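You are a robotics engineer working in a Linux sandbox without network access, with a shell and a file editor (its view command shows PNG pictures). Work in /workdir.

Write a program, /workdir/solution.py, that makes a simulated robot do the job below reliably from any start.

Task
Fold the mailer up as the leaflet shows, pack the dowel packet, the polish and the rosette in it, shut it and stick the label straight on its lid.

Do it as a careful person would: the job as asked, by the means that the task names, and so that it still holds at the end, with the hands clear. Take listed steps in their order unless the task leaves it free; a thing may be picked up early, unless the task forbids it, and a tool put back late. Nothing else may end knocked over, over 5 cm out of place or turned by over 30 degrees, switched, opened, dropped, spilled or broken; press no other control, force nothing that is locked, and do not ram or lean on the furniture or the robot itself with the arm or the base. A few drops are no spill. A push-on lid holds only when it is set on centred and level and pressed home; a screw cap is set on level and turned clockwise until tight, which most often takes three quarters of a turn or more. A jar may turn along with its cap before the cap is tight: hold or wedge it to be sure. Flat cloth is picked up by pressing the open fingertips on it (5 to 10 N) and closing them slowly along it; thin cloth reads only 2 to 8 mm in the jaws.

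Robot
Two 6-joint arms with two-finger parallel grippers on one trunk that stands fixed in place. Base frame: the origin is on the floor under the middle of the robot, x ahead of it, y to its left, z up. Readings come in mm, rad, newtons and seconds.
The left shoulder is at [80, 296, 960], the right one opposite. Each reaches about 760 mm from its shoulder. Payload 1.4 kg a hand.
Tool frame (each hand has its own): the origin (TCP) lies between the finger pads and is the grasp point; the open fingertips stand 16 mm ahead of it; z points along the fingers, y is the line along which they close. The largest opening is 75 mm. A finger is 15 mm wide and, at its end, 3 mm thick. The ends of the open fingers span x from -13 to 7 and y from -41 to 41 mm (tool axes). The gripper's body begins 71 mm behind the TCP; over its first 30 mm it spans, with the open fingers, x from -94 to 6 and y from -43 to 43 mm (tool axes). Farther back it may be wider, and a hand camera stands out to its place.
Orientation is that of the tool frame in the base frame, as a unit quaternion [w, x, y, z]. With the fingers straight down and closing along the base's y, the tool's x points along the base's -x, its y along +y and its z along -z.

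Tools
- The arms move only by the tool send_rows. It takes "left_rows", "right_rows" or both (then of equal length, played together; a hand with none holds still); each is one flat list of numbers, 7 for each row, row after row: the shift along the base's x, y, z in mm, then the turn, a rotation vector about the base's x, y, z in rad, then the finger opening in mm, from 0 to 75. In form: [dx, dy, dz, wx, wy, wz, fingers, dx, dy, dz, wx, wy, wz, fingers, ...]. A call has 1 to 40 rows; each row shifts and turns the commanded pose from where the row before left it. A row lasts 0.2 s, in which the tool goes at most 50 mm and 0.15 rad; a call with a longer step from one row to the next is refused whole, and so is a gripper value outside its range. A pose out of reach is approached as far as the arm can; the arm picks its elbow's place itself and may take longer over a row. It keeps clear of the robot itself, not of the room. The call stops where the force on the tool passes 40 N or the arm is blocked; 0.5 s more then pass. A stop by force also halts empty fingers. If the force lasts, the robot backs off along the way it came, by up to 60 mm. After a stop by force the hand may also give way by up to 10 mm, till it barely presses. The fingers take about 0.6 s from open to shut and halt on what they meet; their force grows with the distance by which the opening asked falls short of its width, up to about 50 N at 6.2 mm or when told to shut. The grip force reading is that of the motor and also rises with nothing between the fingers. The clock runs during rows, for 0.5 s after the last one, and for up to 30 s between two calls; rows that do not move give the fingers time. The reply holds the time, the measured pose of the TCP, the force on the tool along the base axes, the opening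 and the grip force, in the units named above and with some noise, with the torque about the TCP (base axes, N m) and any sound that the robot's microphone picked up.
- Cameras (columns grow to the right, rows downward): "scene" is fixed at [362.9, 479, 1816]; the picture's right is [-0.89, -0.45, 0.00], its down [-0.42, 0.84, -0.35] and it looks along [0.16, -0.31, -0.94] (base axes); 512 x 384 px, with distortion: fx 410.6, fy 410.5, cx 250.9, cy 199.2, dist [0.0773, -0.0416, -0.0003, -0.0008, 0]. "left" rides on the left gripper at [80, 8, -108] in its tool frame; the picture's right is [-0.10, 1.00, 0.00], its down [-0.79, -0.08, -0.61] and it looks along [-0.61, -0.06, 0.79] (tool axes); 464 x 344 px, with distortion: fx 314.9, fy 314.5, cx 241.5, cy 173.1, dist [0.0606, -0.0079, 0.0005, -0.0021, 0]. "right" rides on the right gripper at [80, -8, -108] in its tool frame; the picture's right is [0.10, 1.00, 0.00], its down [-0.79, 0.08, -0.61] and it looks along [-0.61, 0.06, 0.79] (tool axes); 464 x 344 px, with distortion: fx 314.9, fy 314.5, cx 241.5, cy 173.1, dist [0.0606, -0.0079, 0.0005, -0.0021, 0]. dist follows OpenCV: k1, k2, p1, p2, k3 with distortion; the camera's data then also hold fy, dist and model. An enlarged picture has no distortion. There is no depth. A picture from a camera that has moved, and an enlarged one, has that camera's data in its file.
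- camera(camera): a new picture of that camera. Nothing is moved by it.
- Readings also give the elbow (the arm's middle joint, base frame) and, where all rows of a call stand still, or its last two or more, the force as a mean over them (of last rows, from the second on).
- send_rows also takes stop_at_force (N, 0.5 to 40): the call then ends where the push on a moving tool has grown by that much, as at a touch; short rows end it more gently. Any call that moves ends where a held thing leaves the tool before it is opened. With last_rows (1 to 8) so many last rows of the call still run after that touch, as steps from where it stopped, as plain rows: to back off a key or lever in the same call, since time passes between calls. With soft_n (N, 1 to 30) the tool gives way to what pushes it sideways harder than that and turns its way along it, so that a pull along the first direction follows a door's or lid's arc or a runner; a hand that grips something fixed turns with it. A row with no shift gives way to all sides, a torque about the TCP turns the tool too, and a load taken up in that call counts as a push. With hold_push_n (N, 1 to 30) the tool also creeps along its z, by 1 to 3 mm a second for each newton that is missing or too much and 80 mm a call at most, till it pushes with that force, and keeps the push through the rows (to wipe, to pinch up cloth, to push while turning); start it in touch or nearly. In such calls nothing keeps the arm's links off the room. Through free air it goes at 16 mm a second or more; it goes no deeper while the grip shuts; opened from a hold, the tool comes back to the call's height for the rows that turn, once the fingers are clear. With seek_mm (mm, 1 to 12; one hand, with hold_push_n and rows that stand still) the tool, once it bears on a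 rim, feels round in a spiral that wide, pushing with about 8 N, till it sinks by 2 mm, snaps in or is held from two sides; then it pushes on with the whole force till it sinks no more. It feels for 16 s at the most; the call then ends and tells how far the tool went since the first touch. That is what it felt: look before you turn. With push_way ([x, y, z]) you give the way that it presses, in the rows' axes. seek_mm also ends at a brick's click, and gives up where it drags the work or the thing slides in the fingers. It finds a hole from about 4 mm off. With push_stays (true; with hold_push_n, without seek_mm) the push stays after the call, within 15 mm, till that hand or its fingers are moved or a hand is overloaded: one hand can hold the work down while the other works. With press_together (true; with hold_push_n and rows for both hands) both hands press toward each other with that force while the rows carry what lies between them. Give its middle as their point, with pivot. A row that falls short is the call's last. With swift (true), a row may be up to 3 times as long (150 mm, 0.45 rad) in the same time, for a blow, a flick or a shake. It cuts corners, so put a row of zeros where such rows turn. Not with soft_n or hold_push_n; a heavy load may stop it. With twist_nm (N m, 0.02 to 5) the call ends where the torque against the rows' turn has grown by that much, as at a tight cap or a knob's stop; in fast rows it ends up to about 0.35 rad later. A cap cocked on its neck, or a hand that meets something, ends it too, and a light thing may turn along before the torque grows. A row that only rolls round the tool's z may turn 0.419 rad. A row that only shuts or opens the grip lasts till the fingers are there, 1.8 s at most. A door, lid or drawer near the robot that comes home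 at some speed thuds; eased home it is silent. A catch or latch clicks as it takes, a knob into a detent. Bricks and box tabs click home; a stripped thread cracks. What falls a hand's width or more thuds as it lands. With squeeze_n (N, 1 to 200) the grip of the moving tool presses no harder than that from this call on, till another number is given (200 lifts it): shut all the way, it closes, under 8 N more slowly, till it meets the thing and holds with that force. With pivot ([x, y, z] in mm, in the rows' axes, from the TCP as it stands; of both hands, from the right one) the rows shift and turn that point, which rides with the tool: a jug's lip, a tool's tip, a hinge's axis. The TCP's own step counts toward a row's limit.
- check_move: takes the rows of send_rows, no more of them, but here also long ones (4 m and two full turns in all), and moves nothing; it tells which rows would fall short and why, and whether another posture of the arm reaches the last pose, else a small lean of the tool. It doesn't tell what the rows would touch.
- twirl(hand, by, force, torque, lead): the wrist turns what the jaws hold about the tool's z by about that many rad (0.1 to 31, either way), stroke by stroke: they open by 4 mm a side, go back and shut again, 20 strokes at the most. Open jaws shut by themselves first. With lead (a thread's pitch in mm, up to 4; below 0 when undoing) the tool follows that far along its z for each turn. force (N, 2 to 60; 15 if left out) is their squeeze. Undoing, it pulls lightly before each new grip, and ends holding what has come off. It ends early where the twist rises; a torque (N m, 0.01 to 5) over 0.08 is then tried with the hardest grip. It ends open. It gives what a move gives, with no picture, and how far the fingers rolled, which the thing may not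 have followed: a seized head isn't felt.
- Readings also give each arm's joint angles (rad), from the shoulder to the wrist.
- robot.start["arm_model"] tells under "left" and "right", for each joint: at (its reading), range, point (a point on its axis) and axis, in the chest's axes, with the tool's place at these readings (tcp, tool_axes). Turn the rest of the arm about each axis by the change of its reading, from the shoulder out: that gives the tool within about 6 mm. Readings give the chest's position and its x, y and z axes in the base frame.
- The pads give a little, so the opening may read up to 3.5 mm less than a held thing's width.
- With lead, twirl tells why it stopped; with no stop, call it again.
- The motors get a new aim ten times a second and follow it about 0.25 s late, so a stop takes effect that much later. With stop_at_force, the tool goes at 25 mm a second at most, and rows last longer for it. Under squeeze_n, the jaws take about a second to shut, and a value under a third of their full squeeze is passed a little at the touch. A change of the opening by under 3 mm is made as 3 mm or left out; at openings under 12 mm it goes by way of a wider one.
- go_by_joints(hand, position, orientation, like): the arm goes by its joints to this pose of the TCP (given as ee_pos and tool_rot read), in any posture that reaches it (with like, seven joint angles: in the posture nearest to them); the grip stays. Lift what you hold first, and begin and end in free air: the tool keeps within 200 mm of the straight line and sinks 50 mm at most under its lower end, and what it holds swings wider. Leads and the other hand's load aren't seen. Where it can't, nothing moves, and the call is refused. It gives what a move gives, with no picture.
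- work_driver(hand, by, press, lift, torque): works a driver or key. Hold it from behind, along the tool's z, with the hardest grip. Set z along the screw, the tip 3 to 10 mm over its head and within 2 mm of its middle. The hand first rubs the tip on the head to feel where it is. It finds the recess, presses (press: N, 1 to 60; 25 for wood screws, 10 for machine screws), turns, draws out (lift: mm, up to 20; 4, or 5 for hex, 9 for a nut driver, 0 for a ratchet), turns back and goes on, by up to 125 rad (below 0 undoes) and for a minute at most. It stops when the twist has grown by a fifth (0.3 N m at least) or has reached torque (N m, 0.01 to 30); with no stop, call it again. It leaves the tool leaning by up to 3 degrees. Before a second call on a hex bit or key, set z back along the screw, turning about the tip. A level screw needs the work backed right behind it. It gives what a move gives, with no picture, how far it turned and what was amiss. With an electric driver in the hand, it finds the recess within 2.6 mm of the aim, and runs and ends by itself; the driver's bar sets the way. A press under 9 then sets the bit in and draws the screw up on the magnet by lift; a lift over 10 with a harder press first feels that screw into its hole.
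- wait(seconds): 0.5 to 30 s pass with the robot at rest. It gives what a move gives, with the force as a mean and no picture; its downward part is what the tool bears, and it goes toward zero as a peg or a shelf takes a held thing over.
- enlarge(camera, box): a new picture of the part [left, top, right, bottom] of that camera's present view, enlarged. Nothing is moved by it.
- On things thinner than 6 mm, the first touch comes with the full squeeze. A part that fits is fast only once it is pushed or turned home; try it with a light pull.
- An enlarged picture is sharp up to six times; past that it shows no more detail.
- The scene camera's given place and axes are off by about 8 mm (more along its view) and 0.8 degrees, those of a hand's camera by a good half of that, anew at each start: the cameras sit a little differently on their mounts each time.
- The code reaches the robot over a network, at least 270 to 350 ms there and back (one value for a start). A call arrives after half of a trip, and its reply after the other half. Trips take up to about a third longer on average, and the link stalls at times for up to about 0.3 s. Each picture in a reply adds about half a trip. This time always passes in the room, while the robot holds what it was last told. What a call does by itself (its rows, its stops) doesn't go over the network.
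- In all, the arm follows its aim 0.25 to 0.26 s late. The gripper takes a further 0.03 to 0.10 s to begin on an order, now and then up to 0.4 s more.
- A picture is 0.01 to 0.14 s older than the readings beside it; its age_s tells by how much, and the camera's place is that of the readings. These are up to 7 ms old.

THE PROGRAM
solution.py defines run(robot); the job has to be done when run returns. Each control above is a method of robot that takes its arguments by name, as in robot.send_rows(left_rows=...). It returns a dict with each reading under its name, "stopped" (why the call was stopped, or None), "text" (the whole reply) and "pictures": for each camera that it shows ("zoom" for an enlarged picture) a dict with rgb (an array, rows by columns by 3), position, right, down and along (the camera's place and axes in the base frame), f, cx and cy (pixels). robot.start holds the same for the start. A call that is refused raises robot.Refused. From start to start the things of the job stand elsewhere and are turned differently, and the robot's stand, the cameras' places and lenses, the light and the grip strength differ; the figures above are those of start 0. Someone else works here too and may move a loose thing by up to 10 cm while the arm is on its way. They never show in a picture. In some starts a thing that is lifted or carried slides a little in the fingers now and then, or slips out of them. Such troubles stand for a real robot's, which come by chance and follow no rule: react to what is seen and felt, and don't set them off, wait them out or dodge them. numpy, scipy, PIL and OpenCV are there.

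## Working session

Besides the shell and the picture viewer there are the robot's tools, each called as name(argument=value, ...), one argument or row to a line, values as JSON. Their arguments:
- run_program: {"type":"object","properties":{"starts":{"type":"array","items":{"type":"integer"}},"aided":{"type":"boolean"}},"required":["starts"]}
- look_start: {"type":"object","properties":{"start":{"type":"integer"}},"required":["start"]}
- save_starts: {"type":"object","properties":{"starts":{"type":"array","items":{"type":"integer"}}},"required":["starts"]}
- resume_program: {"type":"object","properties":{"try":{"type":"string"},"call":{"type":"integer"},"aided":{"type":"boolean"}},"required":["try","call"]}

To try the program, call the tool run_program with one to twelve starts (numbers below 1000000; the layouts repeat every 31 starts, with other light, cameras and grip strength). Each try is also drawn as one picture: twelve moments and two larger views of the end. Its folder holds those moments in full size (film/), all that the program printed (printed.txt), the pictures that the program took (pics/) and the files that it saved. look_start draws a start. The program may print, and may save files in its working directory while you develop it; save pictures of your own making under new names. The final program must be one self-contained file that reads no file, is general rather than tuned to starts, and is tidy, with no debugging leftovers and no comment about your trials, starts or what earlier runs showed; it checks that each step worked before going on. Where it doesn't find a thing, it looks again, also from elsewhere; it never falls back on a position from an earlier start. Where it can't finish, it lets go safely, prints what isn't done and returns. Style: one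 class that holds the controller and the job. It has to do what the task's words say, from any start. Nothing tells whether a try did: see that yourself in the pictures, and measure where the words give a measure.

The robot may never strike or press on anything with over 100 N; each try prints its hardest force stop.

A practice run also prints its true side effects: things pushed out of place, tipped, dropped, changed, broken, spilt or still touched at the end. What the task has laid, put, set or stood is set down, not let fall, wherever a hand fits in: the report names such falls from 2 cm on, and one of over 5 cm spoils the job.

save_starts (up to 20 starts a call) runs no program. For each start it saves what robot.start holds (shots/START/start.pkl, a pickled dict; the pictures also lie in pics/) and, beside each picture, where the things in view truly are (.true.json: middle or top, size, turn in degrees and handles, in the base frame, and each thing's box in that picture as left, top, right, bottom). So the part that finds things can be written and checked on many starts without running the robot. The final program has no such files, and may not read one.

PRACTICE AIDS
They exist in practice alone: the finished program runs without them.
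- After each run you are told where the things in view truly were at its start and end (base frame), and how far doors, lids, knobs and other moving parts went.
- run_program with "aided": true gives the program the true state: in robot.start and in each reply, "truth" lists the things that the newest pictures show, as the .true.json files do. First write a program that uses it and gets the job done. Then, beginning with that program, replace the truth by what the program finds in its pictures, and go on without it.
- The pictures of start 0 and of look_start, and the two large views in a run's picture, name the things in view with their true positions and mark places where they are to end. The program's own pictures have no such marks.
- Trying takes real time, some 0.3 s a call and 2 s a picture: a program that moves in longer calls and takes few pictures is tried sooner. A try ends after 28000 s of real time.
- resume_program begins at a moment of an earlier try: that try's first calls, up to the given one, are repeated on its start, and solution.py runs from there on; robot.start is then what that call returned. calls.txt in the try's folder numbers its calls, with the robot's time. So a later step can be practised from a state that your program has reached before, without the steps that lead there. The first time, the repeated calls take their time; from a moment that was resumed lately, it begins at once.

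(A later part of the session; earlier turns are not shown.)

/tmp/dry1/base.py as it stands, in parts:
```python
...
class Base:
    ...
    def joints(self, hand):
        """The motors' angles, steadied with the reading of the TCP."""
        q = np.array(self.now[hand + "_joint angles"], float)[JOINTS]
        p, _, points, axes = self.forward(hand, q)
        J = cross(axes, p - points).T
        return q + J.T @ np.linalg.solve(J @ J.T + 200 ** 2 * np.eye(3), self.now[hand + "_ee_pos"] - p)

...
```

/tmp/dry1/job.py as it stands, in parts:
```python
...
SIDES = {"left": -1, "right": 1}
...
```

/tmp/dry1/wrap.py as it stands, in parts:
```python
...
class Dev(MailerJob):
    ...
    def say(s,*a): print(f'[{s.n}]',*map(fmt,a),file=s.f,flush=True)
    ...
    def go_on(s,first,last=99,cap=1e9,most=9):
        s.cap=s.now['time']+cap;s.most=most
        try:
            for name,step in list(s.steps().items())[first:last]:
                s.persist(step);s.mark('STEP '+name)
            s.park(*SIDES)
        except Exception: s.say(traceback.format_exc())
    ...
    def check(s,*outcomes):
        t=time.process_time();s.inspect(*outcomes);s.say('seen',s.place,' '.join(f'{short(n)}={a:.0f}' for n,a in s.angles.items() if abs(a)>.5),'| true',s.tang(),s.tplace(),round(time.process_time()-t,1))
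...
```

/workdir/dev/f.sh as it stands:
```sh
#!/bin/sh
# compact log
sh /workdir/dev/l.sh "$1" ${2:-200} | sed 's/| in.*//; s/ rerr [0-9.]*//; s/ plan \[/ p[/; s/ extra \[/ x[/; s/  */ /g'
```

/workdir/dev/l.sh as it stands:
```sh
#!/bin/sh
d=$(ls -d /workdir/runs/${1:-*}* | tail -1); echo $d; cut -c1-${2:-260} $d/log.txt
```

resume_program(
  try="076_start20",
  call=1049,
  aided=true,
)

```text
start 20: the program ran to its end; ended at 3123 s after 34 calls; force stops 1, the hardest at 40 N; side effects: sp dowels broken; picture: runs/077_start20/film.png
truly, at the start (base frame, mm): mailer middle [453.0, 93.0, 741.0], turned -108.0 degrees; dowel packet middle [427.0, -198.0, 750.0], turned 113.0 degrees; mailer inside top [456.0, 92.0, 743.0], turned -108.0 degrees; polish middle [323.0, -365.0, 749.0], turned -75.0 degrees; rosette middle [418.0, -281.0, 749.0], turned 3.0 degrees; label middle [587.0, -159.0, 815.0], turned -59.0 degrees; mailer right front ear middle [346.0, 10.0, 741.0], turned to -0.0 degrees (shut 90.0, open 0.0); mailer front wall middle [378.0, 117.0, 741.0], turned to 0.0 degrees (shut 90.0, open 0.0); mailer right outer wall middle [416.0, -21.0, 741.0], turned to -0.0 degrees (shut 90.0, open 0.0); mailer right wall top middle [407.0, -49.0, 741.0], turned to -0.0 degrees (shut 90.0, open 0.0); mailer right inner wall middle [398.0, -77.0, 741.0], turned to 0.0 degrees (shut 90.0, open 0.0); mailer left front ear middle [413.0, 224.0, 741.0], turned to -0.0 degrees (shut 90.0, open 0.0); mailer right back ear middle [492.0, -37.0, 741.0], turned to 0.0 degrees (shut 90.0, open 0.0); mailer back wall middle [527.0, 70.0, 741.0], turned to -0.0 degrees (shut 90.0, open 0.0); mailer left outer wall middle [489.0, 208.0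, 741.0], turned to -0.0 degrees (shut 90.0, open 0.0); label feeder middle [624.0, -137.0, 777.0], turned -59.0 degrees
truly, at the end (base frame, mm): mailer middle [512.0, 150.0, 741.0], turned -124.0 degrees; dowel packet middle [296.0, 131.0, 750.0], turned -12.0 degrees; mailer inside top [516.0, 148.0, 743.0], turned -124.0 degrees; polish middle [323.0, -365.0, 749.0], turned -75.0 degrees; rosette middle [418.0, -281.0, 749.0], turned 3.0 degrees; label middle [587.0, -159.0, 815.0], turned -59.0 degrees; mailer left lid wing middle [605.0, 209.0, 844.0], turned to 1.1 degrees (shut 90.0, open 0.0); mailer left wall top middle [563.0, 225.0, 795.0], turned to 88.5 degrees (shut 90.0, open 0.0); mailer left outer wall middle [565.0, 227.0, 768.0], turned to 89.5 degrees (shut 90.0, open 0.0); mailer left inner wall middle [561.0, 221.0, 769.0], turned to 90.8 degrees (shut 90.0, open 0.0); mailer tuck flap middle [537.0, 133.0, 915.0], turned to 1.0 degrees (shut 90.0, open 0.0); glide packet middle [500.0, 390.0, 750.0], turned -86.0 degrees; mailer lid middle [548.0, 126.0, 844.0], turned to 10.3 degrees (shut 90.0, open 0.0); mailer front wall middle [470.0, 179.0, 768.0], turned to 90.5 degrees (shut 90.0, open 0.0); mailer back wall middle [555.0, 121.0, 768.0], turned to 89.7 degrees (shut 90.0, open 0.0); leaflet middle [780.0, 315.0, 873.0], turned -82.0 degrees
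truly, parts that move: mailer right front ear turns from 90 (shut) to 0 (open) degrees: -0 at the start, -0 to 94.2 on the way, 89.4 at the end; mailer front wall turns from 90 (shut) to 0 (open) degrees: 0 at the start, 0 to 90.5 on the way, 90.5 at the end; mailer right outer wall turns from 90 (shut) to 0 (open) degrees: -0 at the start, -0 to 90.4 on the way, 89.5 at the end; mailer right wall top turns from 90 (shut) to 0 (open) degrees: -0 at the start, -0 to 80.5 on the way, 80.5 at the end; mailer right inner wall turns from 90 (shut) to 0 (open) degrees: 0 at the start, 0 to 107 on the way, 98.6 at the end; mailer left front ear turns from 90 (shut) to 0 (open) degrees: -0 at the start, -0 to -0 on the way, -0 at the end; mailer right back ear turns from 90 (shut) to 0 (open) degrees: 0 at the start, 0 to 90.4 on the way, 89.4 at the end; mailer back wall turns from 90 (shut) to 0 (open) degrees: -0 at the start, -0 to 89.7 on the way, 89.7 at the end
```

```bash
cd /workdir/dev; sh f.sh 077 210 | sed 's/np.float64//g; s/fw=[0-9]* //; s/[lr][fb]e=[0-9]* //g; s/[lr][oi]w=[0-9]* //g; s/[lr]wt=[0-9]* //g' | head -170
```

```text
/workdir/runs/077_start20
[1049] fold fold the tuck 0.7
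[1049] plan right (7.0, 0, (20, 25), 30, -1) 0.7 [-66.0, 44.0, 94.2] [0.7, 0.1, -0.7] [0.0, -1.0, -0.2] 26.0 0.0
[1050] TEXT left hand out of reach, approached as far as the arm can: row 12 (row 12: the arm would meet the other arm; short by 21.0 mm and 0.052 rad)
[1050] TEXT hardest press of base, trunk or arm so far: 49 N
[1051] TEXT left hand out of reach, approached as far as the arm can: row 1 (row 1: the arm would meet the other arm; short by 15.0 mm and 0.017 rad)
[1051] TEXT hardest press of base, trunk or arm so far: 49 N
[1052] TEXT left hand out of reach, approached as far as the arm can: row 1 (row 1: the arm would meet the other arm; short by 13.0 mm and 0.035 rad)
[1052] TEXT hardest press of base, trunk or arm so far: 49 N
[1052] FAILURE the left arm met something on its way ['fold_once', 'carry_out', 'go', 'travel']
[1053] TEXT hardest press of base, trunk or arm so far: 49 N
[1056] match 1 74.7 251.5 []
[1056] seen [512.8, 144.3, -125.1] bw=90 l=12 | true fw=90 lw=1 l=10 t=1 (([516.0, 148.0, 743.0], -124.0),
[1056] fold fold the tuck None
[1057] best 272.0 4 40
[1057] target [332.8, -35.7, 99.9] ('left', 7, array([ 512.7548809 , 99.27788134, -170.13397823]))
[1058] TEXT left hand out of reach, approached as far as the arm can: row 34 (row 34: the arm would meet the other arm; short by 3.0 mm and 0.0 rad)
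[1058] TEXT hardest press of base, trunk or arm so far: 49 N
[1059] TEXT left hand out of reach, approached as far as the arm can: row 13 (row 13: the arm would meet the other arm; short by 5.0 mm and 0.017 rad)
[1059] TEXT hardest press of base, trunk or arm so far: 49 N
[1060] TEXT left hand out of reach, approached as far as the arm can: row 1 (row 1: the arm would meet the other arm; short by 4.0 mm and 0.017 rad)
[1060] TEXT hardest press of base, trunk or arm so far: 49 N
[1060] FAILURE the left arm met something on its way ['fold_once', 'relocate', 'slide', 'go', 'travel']
[1061] TEXT hardest press of base, trunk or arm so far: 49 N
[1062] match 1 72.8 238.4 []
[1062] seen [512.7, 144.4, -125.1] bw=90 l=13 | true fw=90 lw=1 l=10 t=1 (([516.0, 148.0, 743.0], -124.0),
[1062] fold fold the tuck None
[1063] best 268.6 4 40
[1063] target [422.7, -125.6, -80.1] ('left', 19, array([ 422.69889682, -125.6076548 , -80.13226456]))
[1064] TEXT left hand out of reach, approached as far as the arm can: row 16 (row 16: the arm would meet the other arm; short by 9.0 mm and 0.052 rad)
[1064] TEXT hardest press of base, trunk or arm so far: 49 N
[1065] TEXT left hand out of reach, approached as far as the arm can: row 20 (row 20: the arm would meet the other arm; short by 8.0 mm and 0.0 rad)
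[1065] TEXT hardest press of base, trunk or arm so far: 49 N
[1066] TEXT left hand out of reach, approached as far as the arm can: row 1 (row 1: the arm would meet the other arm; short by 26.0 mm and 0.07 rad)
[1066] TEXT hardest press of base, trunk or arm so far: 49 N
[1066] FAILURE the left arm met something on its way ['fold_once', 'relocate', 'slide', 'go', 'travel']
[1067] TEXT hardest press of base, trunk or arm so far: 49 N
[1068] TEXT hardest press of base, trunk or arm so far: 49 N
[1069] match 1 72.6 235.8 []
[1069] seen [512.6, 144.4, -125.2] bw=90 l=13 | true fw=90 lw=1 l=10 t=1 (([516.0, 148.0, 743.0], -124.0),
[1069] fold fold the tuck None
[1070] best 270.2 4 40
[1070] target [392.6, 9.4, -102.7] ('left', 10, array([ 392.55514429, 9.43317774, -102.68842237]))
[1071] TEXT left hand out of reach, approached as far as the arm can: row 37 (row 37: the arm would meet the other arm; short by 19.0 mm and 0.052 rad)
[1071] TEXT hardest press of base, trunk or arm so far: 49 N
[1072] TEXT left hand out of reach, approached as far as the arm can: row 4 (row 4: the arm would meet the other arm; short by 20.0 mm and 0.087 rad)
[1072] TEXT hardest press of base, trunk or arm so far: 49 N
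[1073] TEXT left hand out of reach, approached as far as the arm can: row 1 (row 1: the arm would meet the other arm; short by 28.0 mm and 0.07 rad)
[1073] TEXT hardest press of base, trunk or arm so far: 49 N
[1073] FAILURE the left arm met something on its way ['fold_once', 'relocate', 'slide', 'go', 'travel']
[1074] TEXT hardest press of base, trunk or arm so far: 49 N
[1075] TEXT hardest press of base, trunk or arm so far: 49 N
[1076] match 1 72.6 236.2 []
[1076] seen [512.6, 144.4, -125.2] bw=90 l=12 | true fw=90 lw=1 l=10 t=1 (([516.0, 148.0, 743.0], -124.0),
[1076] fold fold the tuck None
[1077] best 273.5 4 40
[1077] target [317.6, -95.6, 107.3] ('left', 7, array([ 482.56814129, 54.41131806, -170.17514411]))
[1078] TEXT left hand out of reach, approached as far as the arm can: row 21 (row 21: the arm would meet the other arm; short by 18.0 mm and 0.035 rad)
[1078] TEXT hardest press of base, trunk or arm so far: 49 N
[1079] TEXT left hand out of reach, approached as far as the arm can: row 5 (row 5: the arm would meet the other arm; short by 19.0 mm and 0.035 rad)
[1079] TEXT hardest press of base, trunk or arm so far: 49 N
[1080] TEXT left hand out of reach, approached as far as the arm can: row 2 (row 2: the arm would meet the other arm; short by 3.0 mm and 0.017 rad)
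[1080] TEXT hardest press of base, trunk or arm so far: 49 N
[1080] FAILURE the left arm met something on its way ['fold_once', 'relocate', 'slide', 'go', 'travel']
[1081] TEXT left hand out of reach, approached as far as the arm can: row 1 (row 1: the arm would meet the other arm; short by 17.0 mm and 0.052 rad)
[1081] TEXT hardest press of base, trunk or arm so far: 49 N
[1082] TEXT left hand out of reach, approached as far as the arm can: row 1 (row 1: the arm would meet the other arm; short by 21.0 mm and 0.087 rad)
[1082] TEXT hardest press of base, trunk or arm so far: 49 N
[1083] TEXT left hand out of reach, approached as far as the arm can: row 1 (row 1: the arm would meet the other arm; short by 12.0 mm and 0.052 rad)
[1083] TEXT hardest press of base, trunk or arm so far: 49 N
[1083] FAILURE the left arm met something on its way ['check', 'inspect', 'park', 'go', 'travel']
[1083] Traceback (most recent call last):
 File "/workdir/dev/wrap.py", line 82, in go_on
 s.persist(step);s.mark('STEP '+name)
 ~~~~~~~~~^^^^^^
 File "/workdir/dev/job.py", line 2456, in persist
 raise failure
 File "/workdir/dev/job.py", line 2447, in persist
 self.check()
 ~~~~~~~~~~^^
 File "/workdir/dev/wrap.py", line 94, in check
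 t=time.process_time();s.inspect(*outcomes);s.say('seen',s.place,' '.join(f'{short(n)}={a:.0f}' for n,a in s.angles.items() if abs(a)>.5),'| true',s.tang(),s.tplace(),round(time.process_time()-t,1))
 ~~~~~~~~~^^^^^^^^^^^
 File "/workdir/dev/job.py", line 1275, in inspect
 self.park(*SIDES)
 ~~~~~~~~~^^^^^^^^
 File "/workdir/dev/job.py", line 800, in park
 self.go(hand, self.chain[hand]["foot"] + 270 * out, turn(Z, heading(out)) @ DOWN)
 ~~~~~~~^^^^^^^^^^^^^^^^^^^^^^^^^^^^^^^^^^^^^^^^^^^^^^^^^^^^^^^^^^^^^^^^^^^^^^^^^^
 File "/workdir/dev/job.py", line 794, in go
 self.travel(hand, self.inverse(hand, tip, R), opening, load)
 ~~~~~~~~~~~^^^^^^^^^^^^^^^^^^^^^^^^^^^^^^^^^^^^^^^^^^^^^^^^^
 File "/workdir/dev/job.py", line 791, in travel
 raise Failure(f"the {hand} arm met something on its way")
job.Failure: the left arm met something on its way
```

```bash
cd /workdir; cat > solution.py <<'EOF'
import sys; sys.path.insert(0,'/workdir/dev')
from wrap import *
def run(robot):
    b=Dev(robot,('076',927));b.tries.clear();b.now=robot.start
    for h in SIDES: b.say(h,np.degrees(b.joints(h)-b.aim[h]))
    b.watched=('shut the lid','fold the tuck','fold the left wing')
    b.check()
    b.go_on(5,cap=1200,most=2)
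EOF
cat /tmp/dry1/out.txt | cut -c1-420
```

```text
0  @1[517, 227, 8]  ltfw:l -10  rtfw:r 11  ltl:l -0  rtbw:l -0  rtfw:r -10 @2[396, 242, -89]  titlbe:l -5  titlfe:l 9  titrbe:r -3  titrfe:r 13  stbwu:r 12  stfwu:l 9  ltlow:l 9  ctlow:l 9  ltrow:r 11  ctrow:r 9  rtlow:l 8  rtrow:r 9 <futt> @1[396, 197, -67]Traceback (most recent call last):
  File "/tmp/dry1/dry.py", line 59, in <module>
    else: whole(Dry(world(int(a))))
          ~~~~~^^^^^^^^^^^^^^^^^^^^
  File "/tmp/dry1/dry.py", line 48, in whole
    more=step()
  File "/tmp/dry1/job.py", line 2370, in pack
    if self.fetch(name, grip):
       ~~~~~~~~~~^^^^^^^^^^^^
  File "/tmp/dry1/job.py", line 2061, in fetch
    self.note("before", name, aside, seen and ((seen["middle"] - middle).round(1), seen["match"]))
                                                                                   ~~~~^^^^^^^^^
KeyError: 'match'
```

resume_program(
  try="076_start20",
  call=927,
  aided=true,
)

```text
start 20: the program ran to its end; ended at 3267 s after 239 calls; force stops 0; side effects: none; picture: runs/078_start20/film.png
truly, at the start (base frame, mm): mailer middle [453.0, 93.0, 741.0], turned -108.0 degrees; dowel packet middle [427.0, -198.0, 750.0], turned 113.0 degrees; mailer inside top [456.0, 92.0, 743.0], turned -108.0 degrees; polish middle [323.0, -365.0, 749.0], turned -75.0 degrees; rosette middle [418.0, -281.0, 749.0], turned 3.0 degrees; label middle [587.0, -159.0, 815.0], turned -59.0 degrees; mailer right front ear middle [346.0, 10.0, 741.0], turned to -0.0 degrees (shut 90.0, open 0.0); mailer front wall middle [378.0, 117.0, 741.0], turned to 0.0 degrees (shut 90.0, open 0.0); mailer right outer wall middle [416.0, -21.0, 741.0], turned to -0.0 degrees (shut 90.0, open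 0.0); mailer right wall top middle [407.0, -49.0, 741.0], turned to -0.0 degrees (shut 90.0, open 0.0); mailer right inner wall middle [398.0, -77.0, 741.0], turned to 0.0 degrees (shut 90.0, open 0.0); mailer left front ear middle [413.0, 224.0, 741.0], turned to -0.0 degrees (shut 90.0, open 0.0); mailer right back ear middle [492.0, -37.0, 741.0], turned to 0.0 degrees (shut 90.0, open 0.0); mailer back wall middle [527.0, 70.0, 741.0], turned to -0.0 degrees (shut 90.0, open 0.0); mailer left outer wall middle [489.0, 208.0, 741.0], turned to -0.0 degrees (shut 90.0, open 0.0); label feeder middle [624.0, -137.0, 777.0], turned -59.0 degrees
truly, at the end (base frame, mm): mailer middle [428.0, -48.0, 741.0], turned -80.0 degrees; dowel packet middle [427.0, -198.0, 750.0], turned 113.0 degrees; mailer inside top [432.0, -47.0, 743.0], turned -80.0 degrees; polish middle [323.0, -365.0, 749.0], turned -75.0 degrees; rosette middle [418.0, -281.0, 749.0], turned 3.0 degrees; label middle [587.0, -159.0, 815.0], turned -59.0 degrees; mailer left lid wing middle [456.0, 60.0, 845.0], turned to -3.5 degrees (shut 90.0, open 0.0); mailer left wall top middle [413.0, 41.0, 794.0], turned to 92.5 degrees (shut 90.0, open 0.0); mailer tuck flap middle [442.0, -45.0, 891.0], turned to 86.2 degrees (shut 90.0, open 0.0); mailer left outer wall middle [412.0, 44.0, 768.0], turned to 89.5 degrees (shut 90.0, open 0.0); mailer left inner wall middle [413.0, 37.0, 769.0], turned to 86.7 degrees (shut 90.0, open 0.0); mailer lid middle [472.0, -40.0, 844.0], turned to 9.2 degrees (shut 90.0, open 0.0); mailer front wall middle [378.0, -57.0, 768.0], turned to 90.0 degrees (shut 90.0, open 0.0); mailer back wall middle [479.0, -38.0, 768.0], turned to 89.4 degrees (shut 90.0, open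 0.0); mailer right lid wing middle [490.0, -139.0, 845.0], turned to -0.5 degrees (shut 90.0, open 0.0); mailer right wall top middle [444.0, -136.0, 794.0], turned to 92.0 degrees (shut 90.0, open 0.0)
truly, parts that move: mailer right front ear turns from 90 (shut) to 0 (open) degrees: -0 at the start, -0 to 94.2 on the way, 89.4 at the end; mailer front wall turns from 90 (shut) to 0 (open) degrees: 0 at the start, 0 to 91.5 on the way, 90 at the end; mailer right outer wall turns from 90 (shut) to 0 (open) degrees: -0 at the start, -0 to 90.5 on the way, 89.5 at the end; mailer right wall top turns from 90 (shut) to 0 (open) degrees: -0 at the start, -0 to 92.9 on the way, 92 at the end; mailer right inner wall turns from 90 (shut) to 0 (open) degrees: 0 at the start, 0 to 107 on the way, 87.2 at the end; mailer left front ear turns from 90 (shut) to 0 (open) degrees: -0 at the start, -0 to 89.9 on the way, 89.4 at the end; mailer right back ear turns from 90 (shut) to 0 (open) degrees: 0 at the start, 0 to 90.4 on the way, 89.4 at the end; mailer back wall turns from 90 (shut) to 0 (open) degrees: -0 at the start, -0 to 91.2 on the way, 89.4 at the end
```

```bash
cd /workdir/dev; cat > g.sh <<'EOF'
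#!/bin/sh
sh /workdir/dev/f.sh $1 ${2:-260} | sed 's/np.float64//g; s/fw=[0-9]* //; s/[lr][fb]e=[0-9]* //g; s/[lr][oi]w=[0-9]* //g; s/[lr]wt=[0-9]* //g' | grep -v "hardest press"
EOF
sh g.sh 078 | head -170
```

```text
/workdir/runs/078_start20
[927] left [-0.0, -0.0, 0.1, 0.0, 0.3, 0.4]
[927] right [-0.0, 0.0, 0.5, 0.0, -0.0, 0.1]
[928] match 1 76.9 253.0 []
[928] seen [452.3, 133.8, -110.1] bw=90 l=12 | true (([455.0, 136.0, 743.0], -109.0), ([451.0, 138.0, 741.0], -109.0)) 0.6
[928] fold fold the tuck None
[929] best 272.1 4 40
[929] target [407.3, -46.2, -80.1] ('left', 13, array([407.30395516, -46.24731539, -80.13772964]))
[931] refine left [0.1, -0.6, -2.7] 131.8 219
[936] taken l tipM [-89.7, -7.6, 56.9] err [0.0, 17.4, 16.9] F [0.1, -1.5, 8.9] g 0.0
[940] match 1 74.2 247.3 []
[940] seen [474.9, 120.3, -122.7] bw=91 l=10 | true (([478.0, 123.0, 743.0], -122.0), ([475.0, 125.0, 741.0], -122.0)) 1.4
[940] target [407.3, -46.2, -80.1] ('left', 12, array([399.91983768, -44.68078806, -77.67649373]))
[942] refine left [0.2, -0.8, -2.8] 157.0 237
[947] taken l tipM [-95.3, -7.8, 56.9] err [-5.6, 17.2, 16.9] F [-0.8, -0.3, 9.4] g 0.0
[951] match 1 73.9 257.5 []
[951] seen [503.4, 104.7, -128.2] bw=92 l=9 | true (([507.0, 107.0, 743.0], -127.0), ([504.0, 110.0, 741.0], -127.0)) 1.8
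[951] target [407.3, -46.2, -80.1] ('left', 11, array([413.43769532, -45.26146625, -83.15629991]))
[953] refine left [0.5, -0.7, -3.2] 146.1 204
[958] taken l tipM [-76.6, -49.4, 10.2] err [13.1, -24.4, -29.8] F [-0.5, -0.0, 0.2] g 0.0
[964] match 1 74.9 259.0 []
[964] seen [533.9, 88.2, -131.6] bw=92 l=9 | true (([538.0, 91.0, 743.0], -131.0), ([535.0, 94.0, 741.0], -131.0)) 1.5
[964] target [407.3, -46.2, -80.1] ('left', 10, array([413.90660306, -46.84604774, -79.07266518]))
[966] refine left [1.1, -1.0, -3.1] 126.1 184
[971] taken l tipM [-99.0, -13.2, 57.4] err [-9.3, 11.8, 17.4] F [1.7, -2.8, 8.6] g 5.0
[972] slid l tipM [-92.7, -10.3, 57.3] err [-3.0, 14.7, 17.3] F [-1.8, 1.6, 0.6] g 5.0
[973] slid l tipM [-86.0, -9.6, 56.0] err [3.7, 15.4, 16.0] F [-1.2, -0.1, 5.2] g 5.0
[974] slid l tipM [-90.2, -9.1, 55.8] err [-0.4, 15.9, 15.8] F [-2.9, 1.0, 5.4] g 5.0
[979] match 1 66.5 187.9 []
[979] seen [415.2, -44.5, -79.6] bw=90 l=12 | true (([419.0, -42.0, 743.0], -79.0), ([416.0, -43.0, 741.0], -79.0)) 1.9
[979] MARK relocated t 2845.5
[979] fold fold the tuck 7.7
[979] plan left (4.0, 0, (5, 15), -30, 1) 7.7 [66.0, 42.6, 94.0] [-0.8, 0.1, -0.6] [0.0, 1.0, 0.2] 26.0 0.0
[981] refine right [0.8, -0.4, -2.2] 72.2 156
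[986] hold r tipM [65.8, 41.5, 89.9] err [-0.2, -1.0, -4.0] F [0.6, -0.1, 0.6] g 2.5
[988] refine left [-1.0, 1.0, -0.9] 18.8 37
[989] unmoved? 81.1 107 [0.2, 3.0, -0.0]
[994] [16] p[ 0. -3.1 -1.7] more 0.0 lag 0.8 held [-2.9 2.5 0.1] l tipM [-6.7, 16.7, 178.4] err [-6.7, 0.6, -9.2] F [1.0, 5.5, 0.5] g 0.0
[995] bw=90 rw=1 lw=1 l=13 t=4 
[996] [32] p[ 0. -2.5 -2.4] more 0.1 lag 6.1 held [-4.9 2.8 -0.6] l tipM [-8.2, 11.0, 177.0] err [-6.2, 9.1, -5.0] F [0.6, 5.7, 1.6] g 0.0
[997] bw=90 rw=2 lw=1 l=14 t=5 
[998] [32] p[ 0. -2.5 -2.4] more 0.8 lag 4.7 held [-5.4 2.7 -0.6] l tipM [-8.7, 8.3, 176.3] err [-6.2, 9.6, -4.6] F [0.7, 5.6, 2.2] g 0.0
[999] bw=90 rw=3 lw=1 l=14 t=7 
[1000] [32] p[ 0. -2.5 -2.4] more 1.4 lag 2.0 held [-6.5 4.2 -0.6] l tipM [-10.7, 4.3, 175.1] err [-8.5, 7.0, -5.6] F [1.4, 6.3, 1.4] g 0.0
[1001] bw=90 rw=4 lw=1 l=15 t=8 
[1002] [48] p[ 0. -1.7 -3. ] more 1.6 lag 8.8 held [-6.7 4.2 -0.7] l tipM [-9.6, 3.1, 174.7] err [-6.3, 14.3, 1.6] F [1.2, 5.8, 4.4] g 0.0
[1003] bw=90 rw=4 lw=1 l=15 t=9 
[1004] [48] p[ 0. -1.7 -3. ] more 2.7 lag 6.7 held [-6.9 4.2 -0.8] l tipM [-10.5, 1.1, 173.3] err [-7.2, 12.6, 0.4] F [-2.9, 4.3, 4.6] g 0.0
[1005] bw=90 rw=4 lw=1 l=16 t=10 
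[1006] [48] p[ 0. -1.7 -3. ] more 3.5 lag 2.0 held [-7.3 4.2 -1.2] l tipM [-11.5, -0.7, 167.8] err [-8.2, 11.0, -5.1] F [-0.6, 4.5, 7.7] g 0.0
[1007] bw=90 rw=3 lw=1 l=17 t=11 
[1008] [64] p[ 0. -0.8 -3.4] more 3.7 lag 10.5 held [-7.4 4.1 -1.3] l tipM [-10.0, 0.2, 169.5] err [-6.9, 17.6, 6.5] F [0.5, 6.1, 7.7] g 0.0
[1009] bw=90 rw=3 lw=1 l=17 t=11 
[1010] [64] p[ 0. -0.8 -3.4] more 4.0 lag 4.3 held [-7.8 4.1 -1.5] l tipM [-11.3, 0.5, 162.5] err [-8.3, 18.0, -0.5] F [-1.6, 5.4, 9.6] g 0.0
[1011] bw=90 rw=3 lw=1 l=18 t=10 
[1012] [64] p[ 0. -0.8 -3.4] more 4.0 lag 4.9 held [-7.9 4.1 -1.5] l tipM [-10.6, 0.6, 163.0] err [-7.9, 19.0, 0.4] F [-3.4, 4.2, 6.9] g 0.0
[1013] bw=90 rw=3 lw=1 l=18 t=9 
[1014] [64] p[ 0. -0.8 -3.4] more 4.0 lag 0.9 held [-8.1 3.9 -1.8] l tipM [-10.7, 0.8, 158.5] err [-7.9, 19.3, -4.1] F [0.2, 4.4, 8.7] g 0.0
[1015] bw=91 rw=2 lw=1 l=19 t=8 
[1016] [80] p[ 0. 0.1 -3.5] more 4.0 lag 7.3 held [-8. 3.9 -1.6] l tipM [-9.2, 1.8, 160.2] err [-6.7, 22.8, 8.5] F [-0.4, 4.9, 7.3] g 0.0
[1017] bw=91 rw=3 lw=1 l=18 t=9 
[1018] [80] p[ 0. 0.1 -3.5] more 4.0 lag 0.7 held [-7.9 4. -1.5] l tipM [-11.1, 5.9, 154.1] err [-8.6, 26.8, 2.1] F [-1.9, 2.8, 6.1] g 0.0
[1019] bw=91 rw=3 lw=1 l=18 t=11 
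[1020] [96] p[ 0. 1.1 -3.3] more 4.0 lag 3.2 held [-7.9 4. -1.5] l tipM [-9.2, 7.0, 153.8] err [-6.7, 26.8, 12.3] F [-0.2, 4.5, 6.8] g 0.0
[1021] bw=91 rw=3 lw=1 l=18 t=13 
[1022] [112] p[ 0. 2. -2.9] more 4.0 lag -8.7 held [-6.2 4. -1.4] l tipM [-6.8, 15.7, 141.6] err [-4.0, 31.8, 9.9] F [-1.5, 0.8, 8.1] g 0.0
[1023] bw=90 rw=4 lw=1 l=19 t=20 
[1024] [128] p[ 0. 2.7 -2.2] more 3.0 lag -13.3 held [-6. 4. -1.2] l tipM [-6.7, 20.6, 136.6] err [-3.8, 28.9, 13.9] F [0.1, 1.6, 6.8] g 0.0
[1025] bw=90 rw=4 lw=1 l=18 t=23 
[1026] [144] p[ 0. 3.2 -1.4] more 1.3 lag -17.9 held [-5.5 4. -1.1] l tipM [-5.0, 28.9, 134.9] err [-1.7, 28.1, 18.5] F [-3.1, 0.1, 3.3] g 0.0
[1027] bw=90 rw=5 lw=1 l=17 t=21 
[1028] [160] p[ 0. 3.5 -0.5] more -0.8 lag -18.3 held [-3.8 4.4 -0.7] l tipM [-4.7, 35.7, 136.6] err [-1.0, 24.1, 23.6] F [-3.7, -2.5, 6.3] g 0.0
[1029] bw=90 rw=4 lw=1 l=15 t=21 
[1030] peek bw=90 rw=4 lw=1 l=15 t=21 
[1034] MARK done t 2944.3
[1036] match 1 66.3 183.1 ['tuck']
[1038] match 2 73.0 358.2 []
[1038] seen [409.4, -34.5, -78.6] bw=93 l=9 t=10 | true fw=90 bw=90 rw=0 lw=1 l=11 t=9 (([415.0, -33.0, 743.0], -78.0), ([411.0, -34.0, 741.0], -78.0)) 4.7
[1038] MARK fold the tuck t 2960.7
[1038] fold fold the tuck 7.7
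[1038] plan left (5.5, 0, (20, 25), -15, 1) 7.7 [66.0, 40.0, 93.9] [-0.8, 0.1, -0.6] [0.0, 1.0, 0.2] 26.0 0.0
[1041] refine right [-0.3, -0.3, -2.2] 81.8 157
[1046] hold r tipM [66.1, 39.3, 92.8] err [0.1, -0.7, -1.1] F [-1.7, -0.7, 0.2] g 2.5
[1048] refine left [-2.0, -2.3, -1.0] 91.2 131
[1053] [25] p[ 0. -2.1 -1.6] more 0.0 lag 2.0 held [-0.5 -0.5 -0.1] l tipM [-1.1, 8.2, 181.9] err [-1.6, 0.4, -2.5] F [2.5, 3.4, 1.9] g 0.0
[1054] bw=90 rw=0 lw=1 l=14 t=15 
[1055] [40] p[ 0. -2.1 -2.8] more 0.2 lag 7.4 held [-1.2 -0.6 -0.3] l tipM [-0.8, 2.4, 179.3] err [-1.6, 5.8, 2.4] F [3.1, 3.9, 3.5] g 0.0
[1056] bw=90 rw=0 lw=1 l=15 t=18 
[1057] [40] p[ 0. -2.1 -2.8] more 1.1 lag 3.3 held [-1.7 -0.6 -0.8] l tipM [-0.8, -2.8, 176.0] err [-1.7, 2.8, -0.0] F [1.4, 2.5, 6.3] g 0.0
[1058] bw=90 rw=1 lw=1 l=16 t=25 
[1059] [55] p[ 0. -1.3 -3.2] more 1.5 lag 8.5 held [-2. -0.5 -0.8] l tipM [-0.3, -5.6, 172.6] err [-1.6, 7.1, 5.8] F [0.9, 4.7, 5.8] g 0.0
[1060] bw=90 rw=1 lw=1 l=16 t=30 
[1061] [55] p[ 0. -1.3 -3.2] more 2.6 lag 3.1 held [-2. -0.5 -0.9] l tipM [-0.5, -9.1, 168.2] err [-1.6, 4.2, 1.6] F [-1.6, 1.8, 5.7] g 0.0
[1062] bw=90 rw=1 lw=1 l=16 t=40 
[1063] [70] p[ 0. -0.5 -3.5] more 2.9 lag 2.2 held [-2. -0.5 -0.8] l tipM [0.1, -12.8, 159.0] err [-1.2, 3.6, 2.0] F [2.5, 2.4, 5.8] g 0.0
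[1064] bw=90 rw=1 lw=1 l=16 t=58 
[1065] [85] p[ 0. 0.5 -3.5] more 3.2 lag -6.9 held [-1.6 -0.4 -0.7] l tipM [-0.2, -11.3, 140.9] err [-1.6, 5.7, -6.2] F [0.9, 1.3, 5.7] g 0.0
[1066] bw=90 rw=1 lw=1 l=16 t=93 
[1067] [100] p[ 0. 1.3 -3.2] more 2.4 lag -6.1 held [-1.2 -0.7 -0.6] l tipM [-1.4, -5.0, 134.4] err [-2.8, 9.6, -2.7] F [-0.2, -0.6, 7.0] g 0.0
[1068] bw=90 rw=1 lw=1 l=15 t=107 
[1069] [115] p[ 0. 2.1 -2.8] more 1.6 lag -3.3 held [-0.4 -0.3 -0.3] l tipM [-1.6, 0.2, 131.4] err [-3.2, 9.9, 2.9] F [1.3, -1.5, 6.2] g 0.0
[1070] bw=90 rw=1 lw=1 l=14 t=117 
[1071] [130] p[ 0. 2.8 -2.1] more 1.2 lag 0.1 held [ 1.2 -0.1 -0.1] l tipM [-1.1, 5.9, 129.3] err [-2.0, 7.5, 7.3] F [-1.5, -3.2, 4.4] g 0.0
[1072] bw=90 rw=0 lw=1 l=14 t=125 
[1073] [145] p[ 0. 3.2 -1.3] more 1.2 lag -2.7 held [ 3.6 -0.4 0.1] l tipM [-0.4, 17.1, 121.8] err [-1.0, 7.8, 4.6] F [-1.3, -4.5, 1.5] g 0.0
[1074] bw=90 rw=0 lw=1 l=14 t=143 
[1075] [160] p[ 0. 3.5 -0.5] more 0.9 lag -3.3 held [ 4.5 -1. 0.2] l tipM [1.0, 27.0, 119.8] err [-0.0, 5.1, 5.4] F [-1.4, -5.3, 1.2] g 0.0
[1076] bw=90 rw=-1 lw=1 l=13 t=158 
[1077] peek bw=90 rw=-1 lw=1 l=13 t=158 
[1081] MARK done t 3052.8
[1083] match 1 75.7 213.3 ['tuck']
[1085] match 2 76.2 336.6 []
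[1085] seen [415.0, -38.4, -79.0] bw=98 l=2 t=90 | true fw=90 bw=90 rw=0 lw=1 l=12 t=89 (([420.0, -36.0, 743.0], -78.0), ([416.0, -37.0, 741.0], -78.0)) 2.3
[1085] MARK fold the tuck t 3066.3
[1085] fold fold the left wing 2.0
[1085] plan left (1.6666666666666665, 25, (0, 30), 225) 2.0 [50.0, -51.6, 40.0] [-0.5, 0.0, -0.9] [0.0, 1.0, 0.0] 26.0 0.0
[1088] refine right [0.7, -0.2, -0.3] 51.8 111
[1093] hold r tipM [47.4, -47.6, 45.7] err [-2.6, 4.0, 5.7] F [-0.4, 0.7, 6.1] g 2.8
[1096] refine left [-5.2, -3.4, -0.6] 136.1 178
[1099] [19, 15] p[ 0.7 -1.9 -0.8] more 0.0 lag 5.5 held [-3.3 -0.8 -0.1] l tipM [-115.8, 25.8, 86.7] err [-2.7, 0.0, -2.0] F [-0.5, 3.6, -0.6] g 0.0
[1100] rw=0 lw=17 
[1101] [19, 15] p[ 0.7 -1.9 -0.8] more 0.7 lag 2.4 held [-4.3 -1. 0.1] l tipM [-116.5, 19.6, 87.1] err [-2.1, 0.7, -2.0] F [-0.4, 3.5, 0.0] g 0.0
[1102] rw=0 lw=20 
[1103] [37, 12] p[ 1.3 -1.6 -0.6] more 1.0 lag -17.7 held [-2.6 -0.7 -0.1] l tipM [-110.1, -7.8, 80.3] err [1.5, -16.3, -6.5] F [-0.5, 1.5, -0.8] g 0.0
[1104] rw=0 lw=23 
[1105] [56, 8] p[ 1.8 -1.2 -0.3] more -1.2 lag -4.3 held [-2.1 -0.6 -0.1] l tipM [-103.3, 1.9, 83.1] err [1.0, -5.3, -2.2] F [-0.1, 0.3, 0.3] g 0.0
[1106] rw=0 lw=23 
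[1107] [75, 5] p[ 2.1 -0.6 -0.1] more -1.5 lag -2.3 held [-2. -0.5 -0.1] l tipM [-94.0, 0.2, 86.3] err [1.3, -3.9, 0.5] F [1.0, 1.8, -1.7] g 0.0
[1108] rw=0 lw=23 
[1109] [93, 1] p[2.2 0.1 0. ] more -1.5 lag 0.3 held [-1.9 -0.5 -0.1] l tipM [-85.1, 1.6, 87.2] err [-0.1, -2.1, -0.7] F [-0.1, -0.7, 0.7] g 0.0
[1110] lw=23 l=12 
[1111] [112, -4] p[2. 0.8 0.1] more -1.5 lag -3.7 held [-1.7 -0.4 -0.1] l tipM [-71.0, 10.4, 95.9] err [3.1, 2.0, 4.8] F [-0.6, -0.9, 0.2] g 0.0
[1112] lw=23 l=12 
[1113] [131, -10] p[ 1.7 1.4 -0. ] more -1.5 lag -0.7 held [-1.6 -0.4 -0.3] l tipM [-63.2, 17.7, 95.0] err [0.7, 0.9, 1.1] F [-0.7, 0.0, 0.2] g 0.0
[1114] lw=23 l=11 
[1115] [149, -15] p[ 1.1 1.9 -0.2] more -1.5 lag 2.3 held [-1. -0.5 -0.1] l tipM [-58.8, 27.9, 92.5] err [-2.1, -0.0, -2.4] F [-1.4, -2.3, 0.9] g 0.0
[1116] lw=23 l=7 
[1117] [168, -15] p[ 0.5 2.1 -0.3] more -1.2 lag -0.0 held [-0.6 -0.4 -0.1] l tipM [-53.4, 37.1, 92.3] err [-1.7, 0.7, -2.0] F [-2.0, -2.2, 0.2] g 0.0
[1118] lw=23 l=3 
[1119] peek lw=23 l=3 
[1124] MARK done t 3152.6
[1126] match 1 75.0 233.3 ['left wing']
[1128] match 2 72.6 334.1 []
[1128] seen [425.6, -39.9, -78.7] bw=90 l=9 t=99 lw=-2 | true fw=90 bw=89 rw=0 lw=-3 l=9 t=86 (([432.0, -36.0, 743.0], -78.0), ([428.0, -37.0, 741.0], -78.0
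[1128] MARK fold the left wing t 3170.3
[1128] fold fold the left wing 10.3
[1128] plan left (3.1666666666666665, 25, (15, 35), 135) 10.3 [89.7, -28.0, 40.0] [0.0, 0.8, -0.6] [-1.0, 0.0, 0.0] 26.0 0.0
[1131] refine right [-0.9, 0.1, -1.6] 76.3 174
[1136] hold r tipM [91.0, -26.9, 40.3] err [1.3, 1.1, 0.3] F [-2.0, 0.6, -0.5] g 9.0
[1138] refine left [-1.6, 0.3, -1.9] 44.1 93
[1140] [17, 22] p[ 0.6 -1.9 -0.8] more 0.0 lag -14.7 held [-0.1 -0.7 0.1] l tipM [-113.3, 21.7, 82.0] err [0.2, -13.9, -8.7] F [-0.7, 1.1, -0.6] g 0.0
[1141] rw=0 lw=3 
[1142] [35, 19] p[ 1.3 -1.7 -0.6] more -1.5 lag -4.7 held [-0.2 -0.9 0. ] l tipM [-110.4, 21.0, 83.5] err [0.2, -5.1, -3.2] F [-0.2, 2.8, -0.5] g 0.0
[1143] rw=0 lw=2 
[1144] [54, 15] p[ 1.8 -1.2 -0.3] more -1.5 lag -3.6 held [-0.2 -1. 0.1] l tipM [-102.5, 14.6, 84.1] err [1.3, -4.3, -1.2] F [0.1, 1.3, -0.9] g 0.0
[1145] rw=0 lw=2 
[1146] [73, 12] p[ 2.1 -0.6 -0.1] more -1.5 lag -1.5 held [-0.3 -1.1 0. ] l tipM [-93.0, 11.6, 85.6] err [0.9, -2.7, -0.3] F [0.7, 1.3, -1.5] g 0.0
[1147] rw=0 lw=2 
[1148] [92, 8] p[2.2 0.1 0. ] more -1.5 lag -1.1 held [-0.5 -1.3 0.1] l tipM [-80.8, 11.9, 89.2] err [1.3, -2.0, 1.5] F [0.8, 2.0, -1.3] g 0.0
[1149] rw=0 lw=0 
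[1150] [111, 3] p[2. 0.8 0. ] more -1.5 lag 0.4 held [-0.3 -2.3 0.2] l tipM [-71.9, 17.9, 92.8] err [0.8, -0.1, 1.6] F [-0.1, 0.1, -0.9] g 0.0
[1151] lw=-3 
[1152] [130, -3] p[ 1.7 1.4 -0.1] more -1.4 lag 0.2 held [-0.3 -2.8 0.1] l tipM [-63.0, 26.5, 94.8] err [-0.1, 0.5, 1.3] F [-1.4, -2.1, 0.6] g 0.0
[1153] lw=-7 l=8 
[1154] [149, -8] p[ 1.1 1.9 -0.2] more -1.4 lag 2.0 held [ 0.1 -4.8 0. ] l tipM [-55.4, 36.5, 95.1] err [-0.2, 0.4, 0.5] F [-1.6, -2.2, 1.0] g 0.0
[1155] lw=-12 l=5 
[1156] [168, -8] p[ 0.5 2.1 -0.3] more -1.2 lag 0.4 held [ 0.8 -6.8 0.4] l tipM [-49.4, 47.0, 94.7] err [-1.7, 2.2, 1.7] F [-1.3, -2.7, 1.0] g 0.0
[1157] lw=-15 l=3 
[1158] peek lw=-15 l=3 
[1162] MARK done t 3249.8
```

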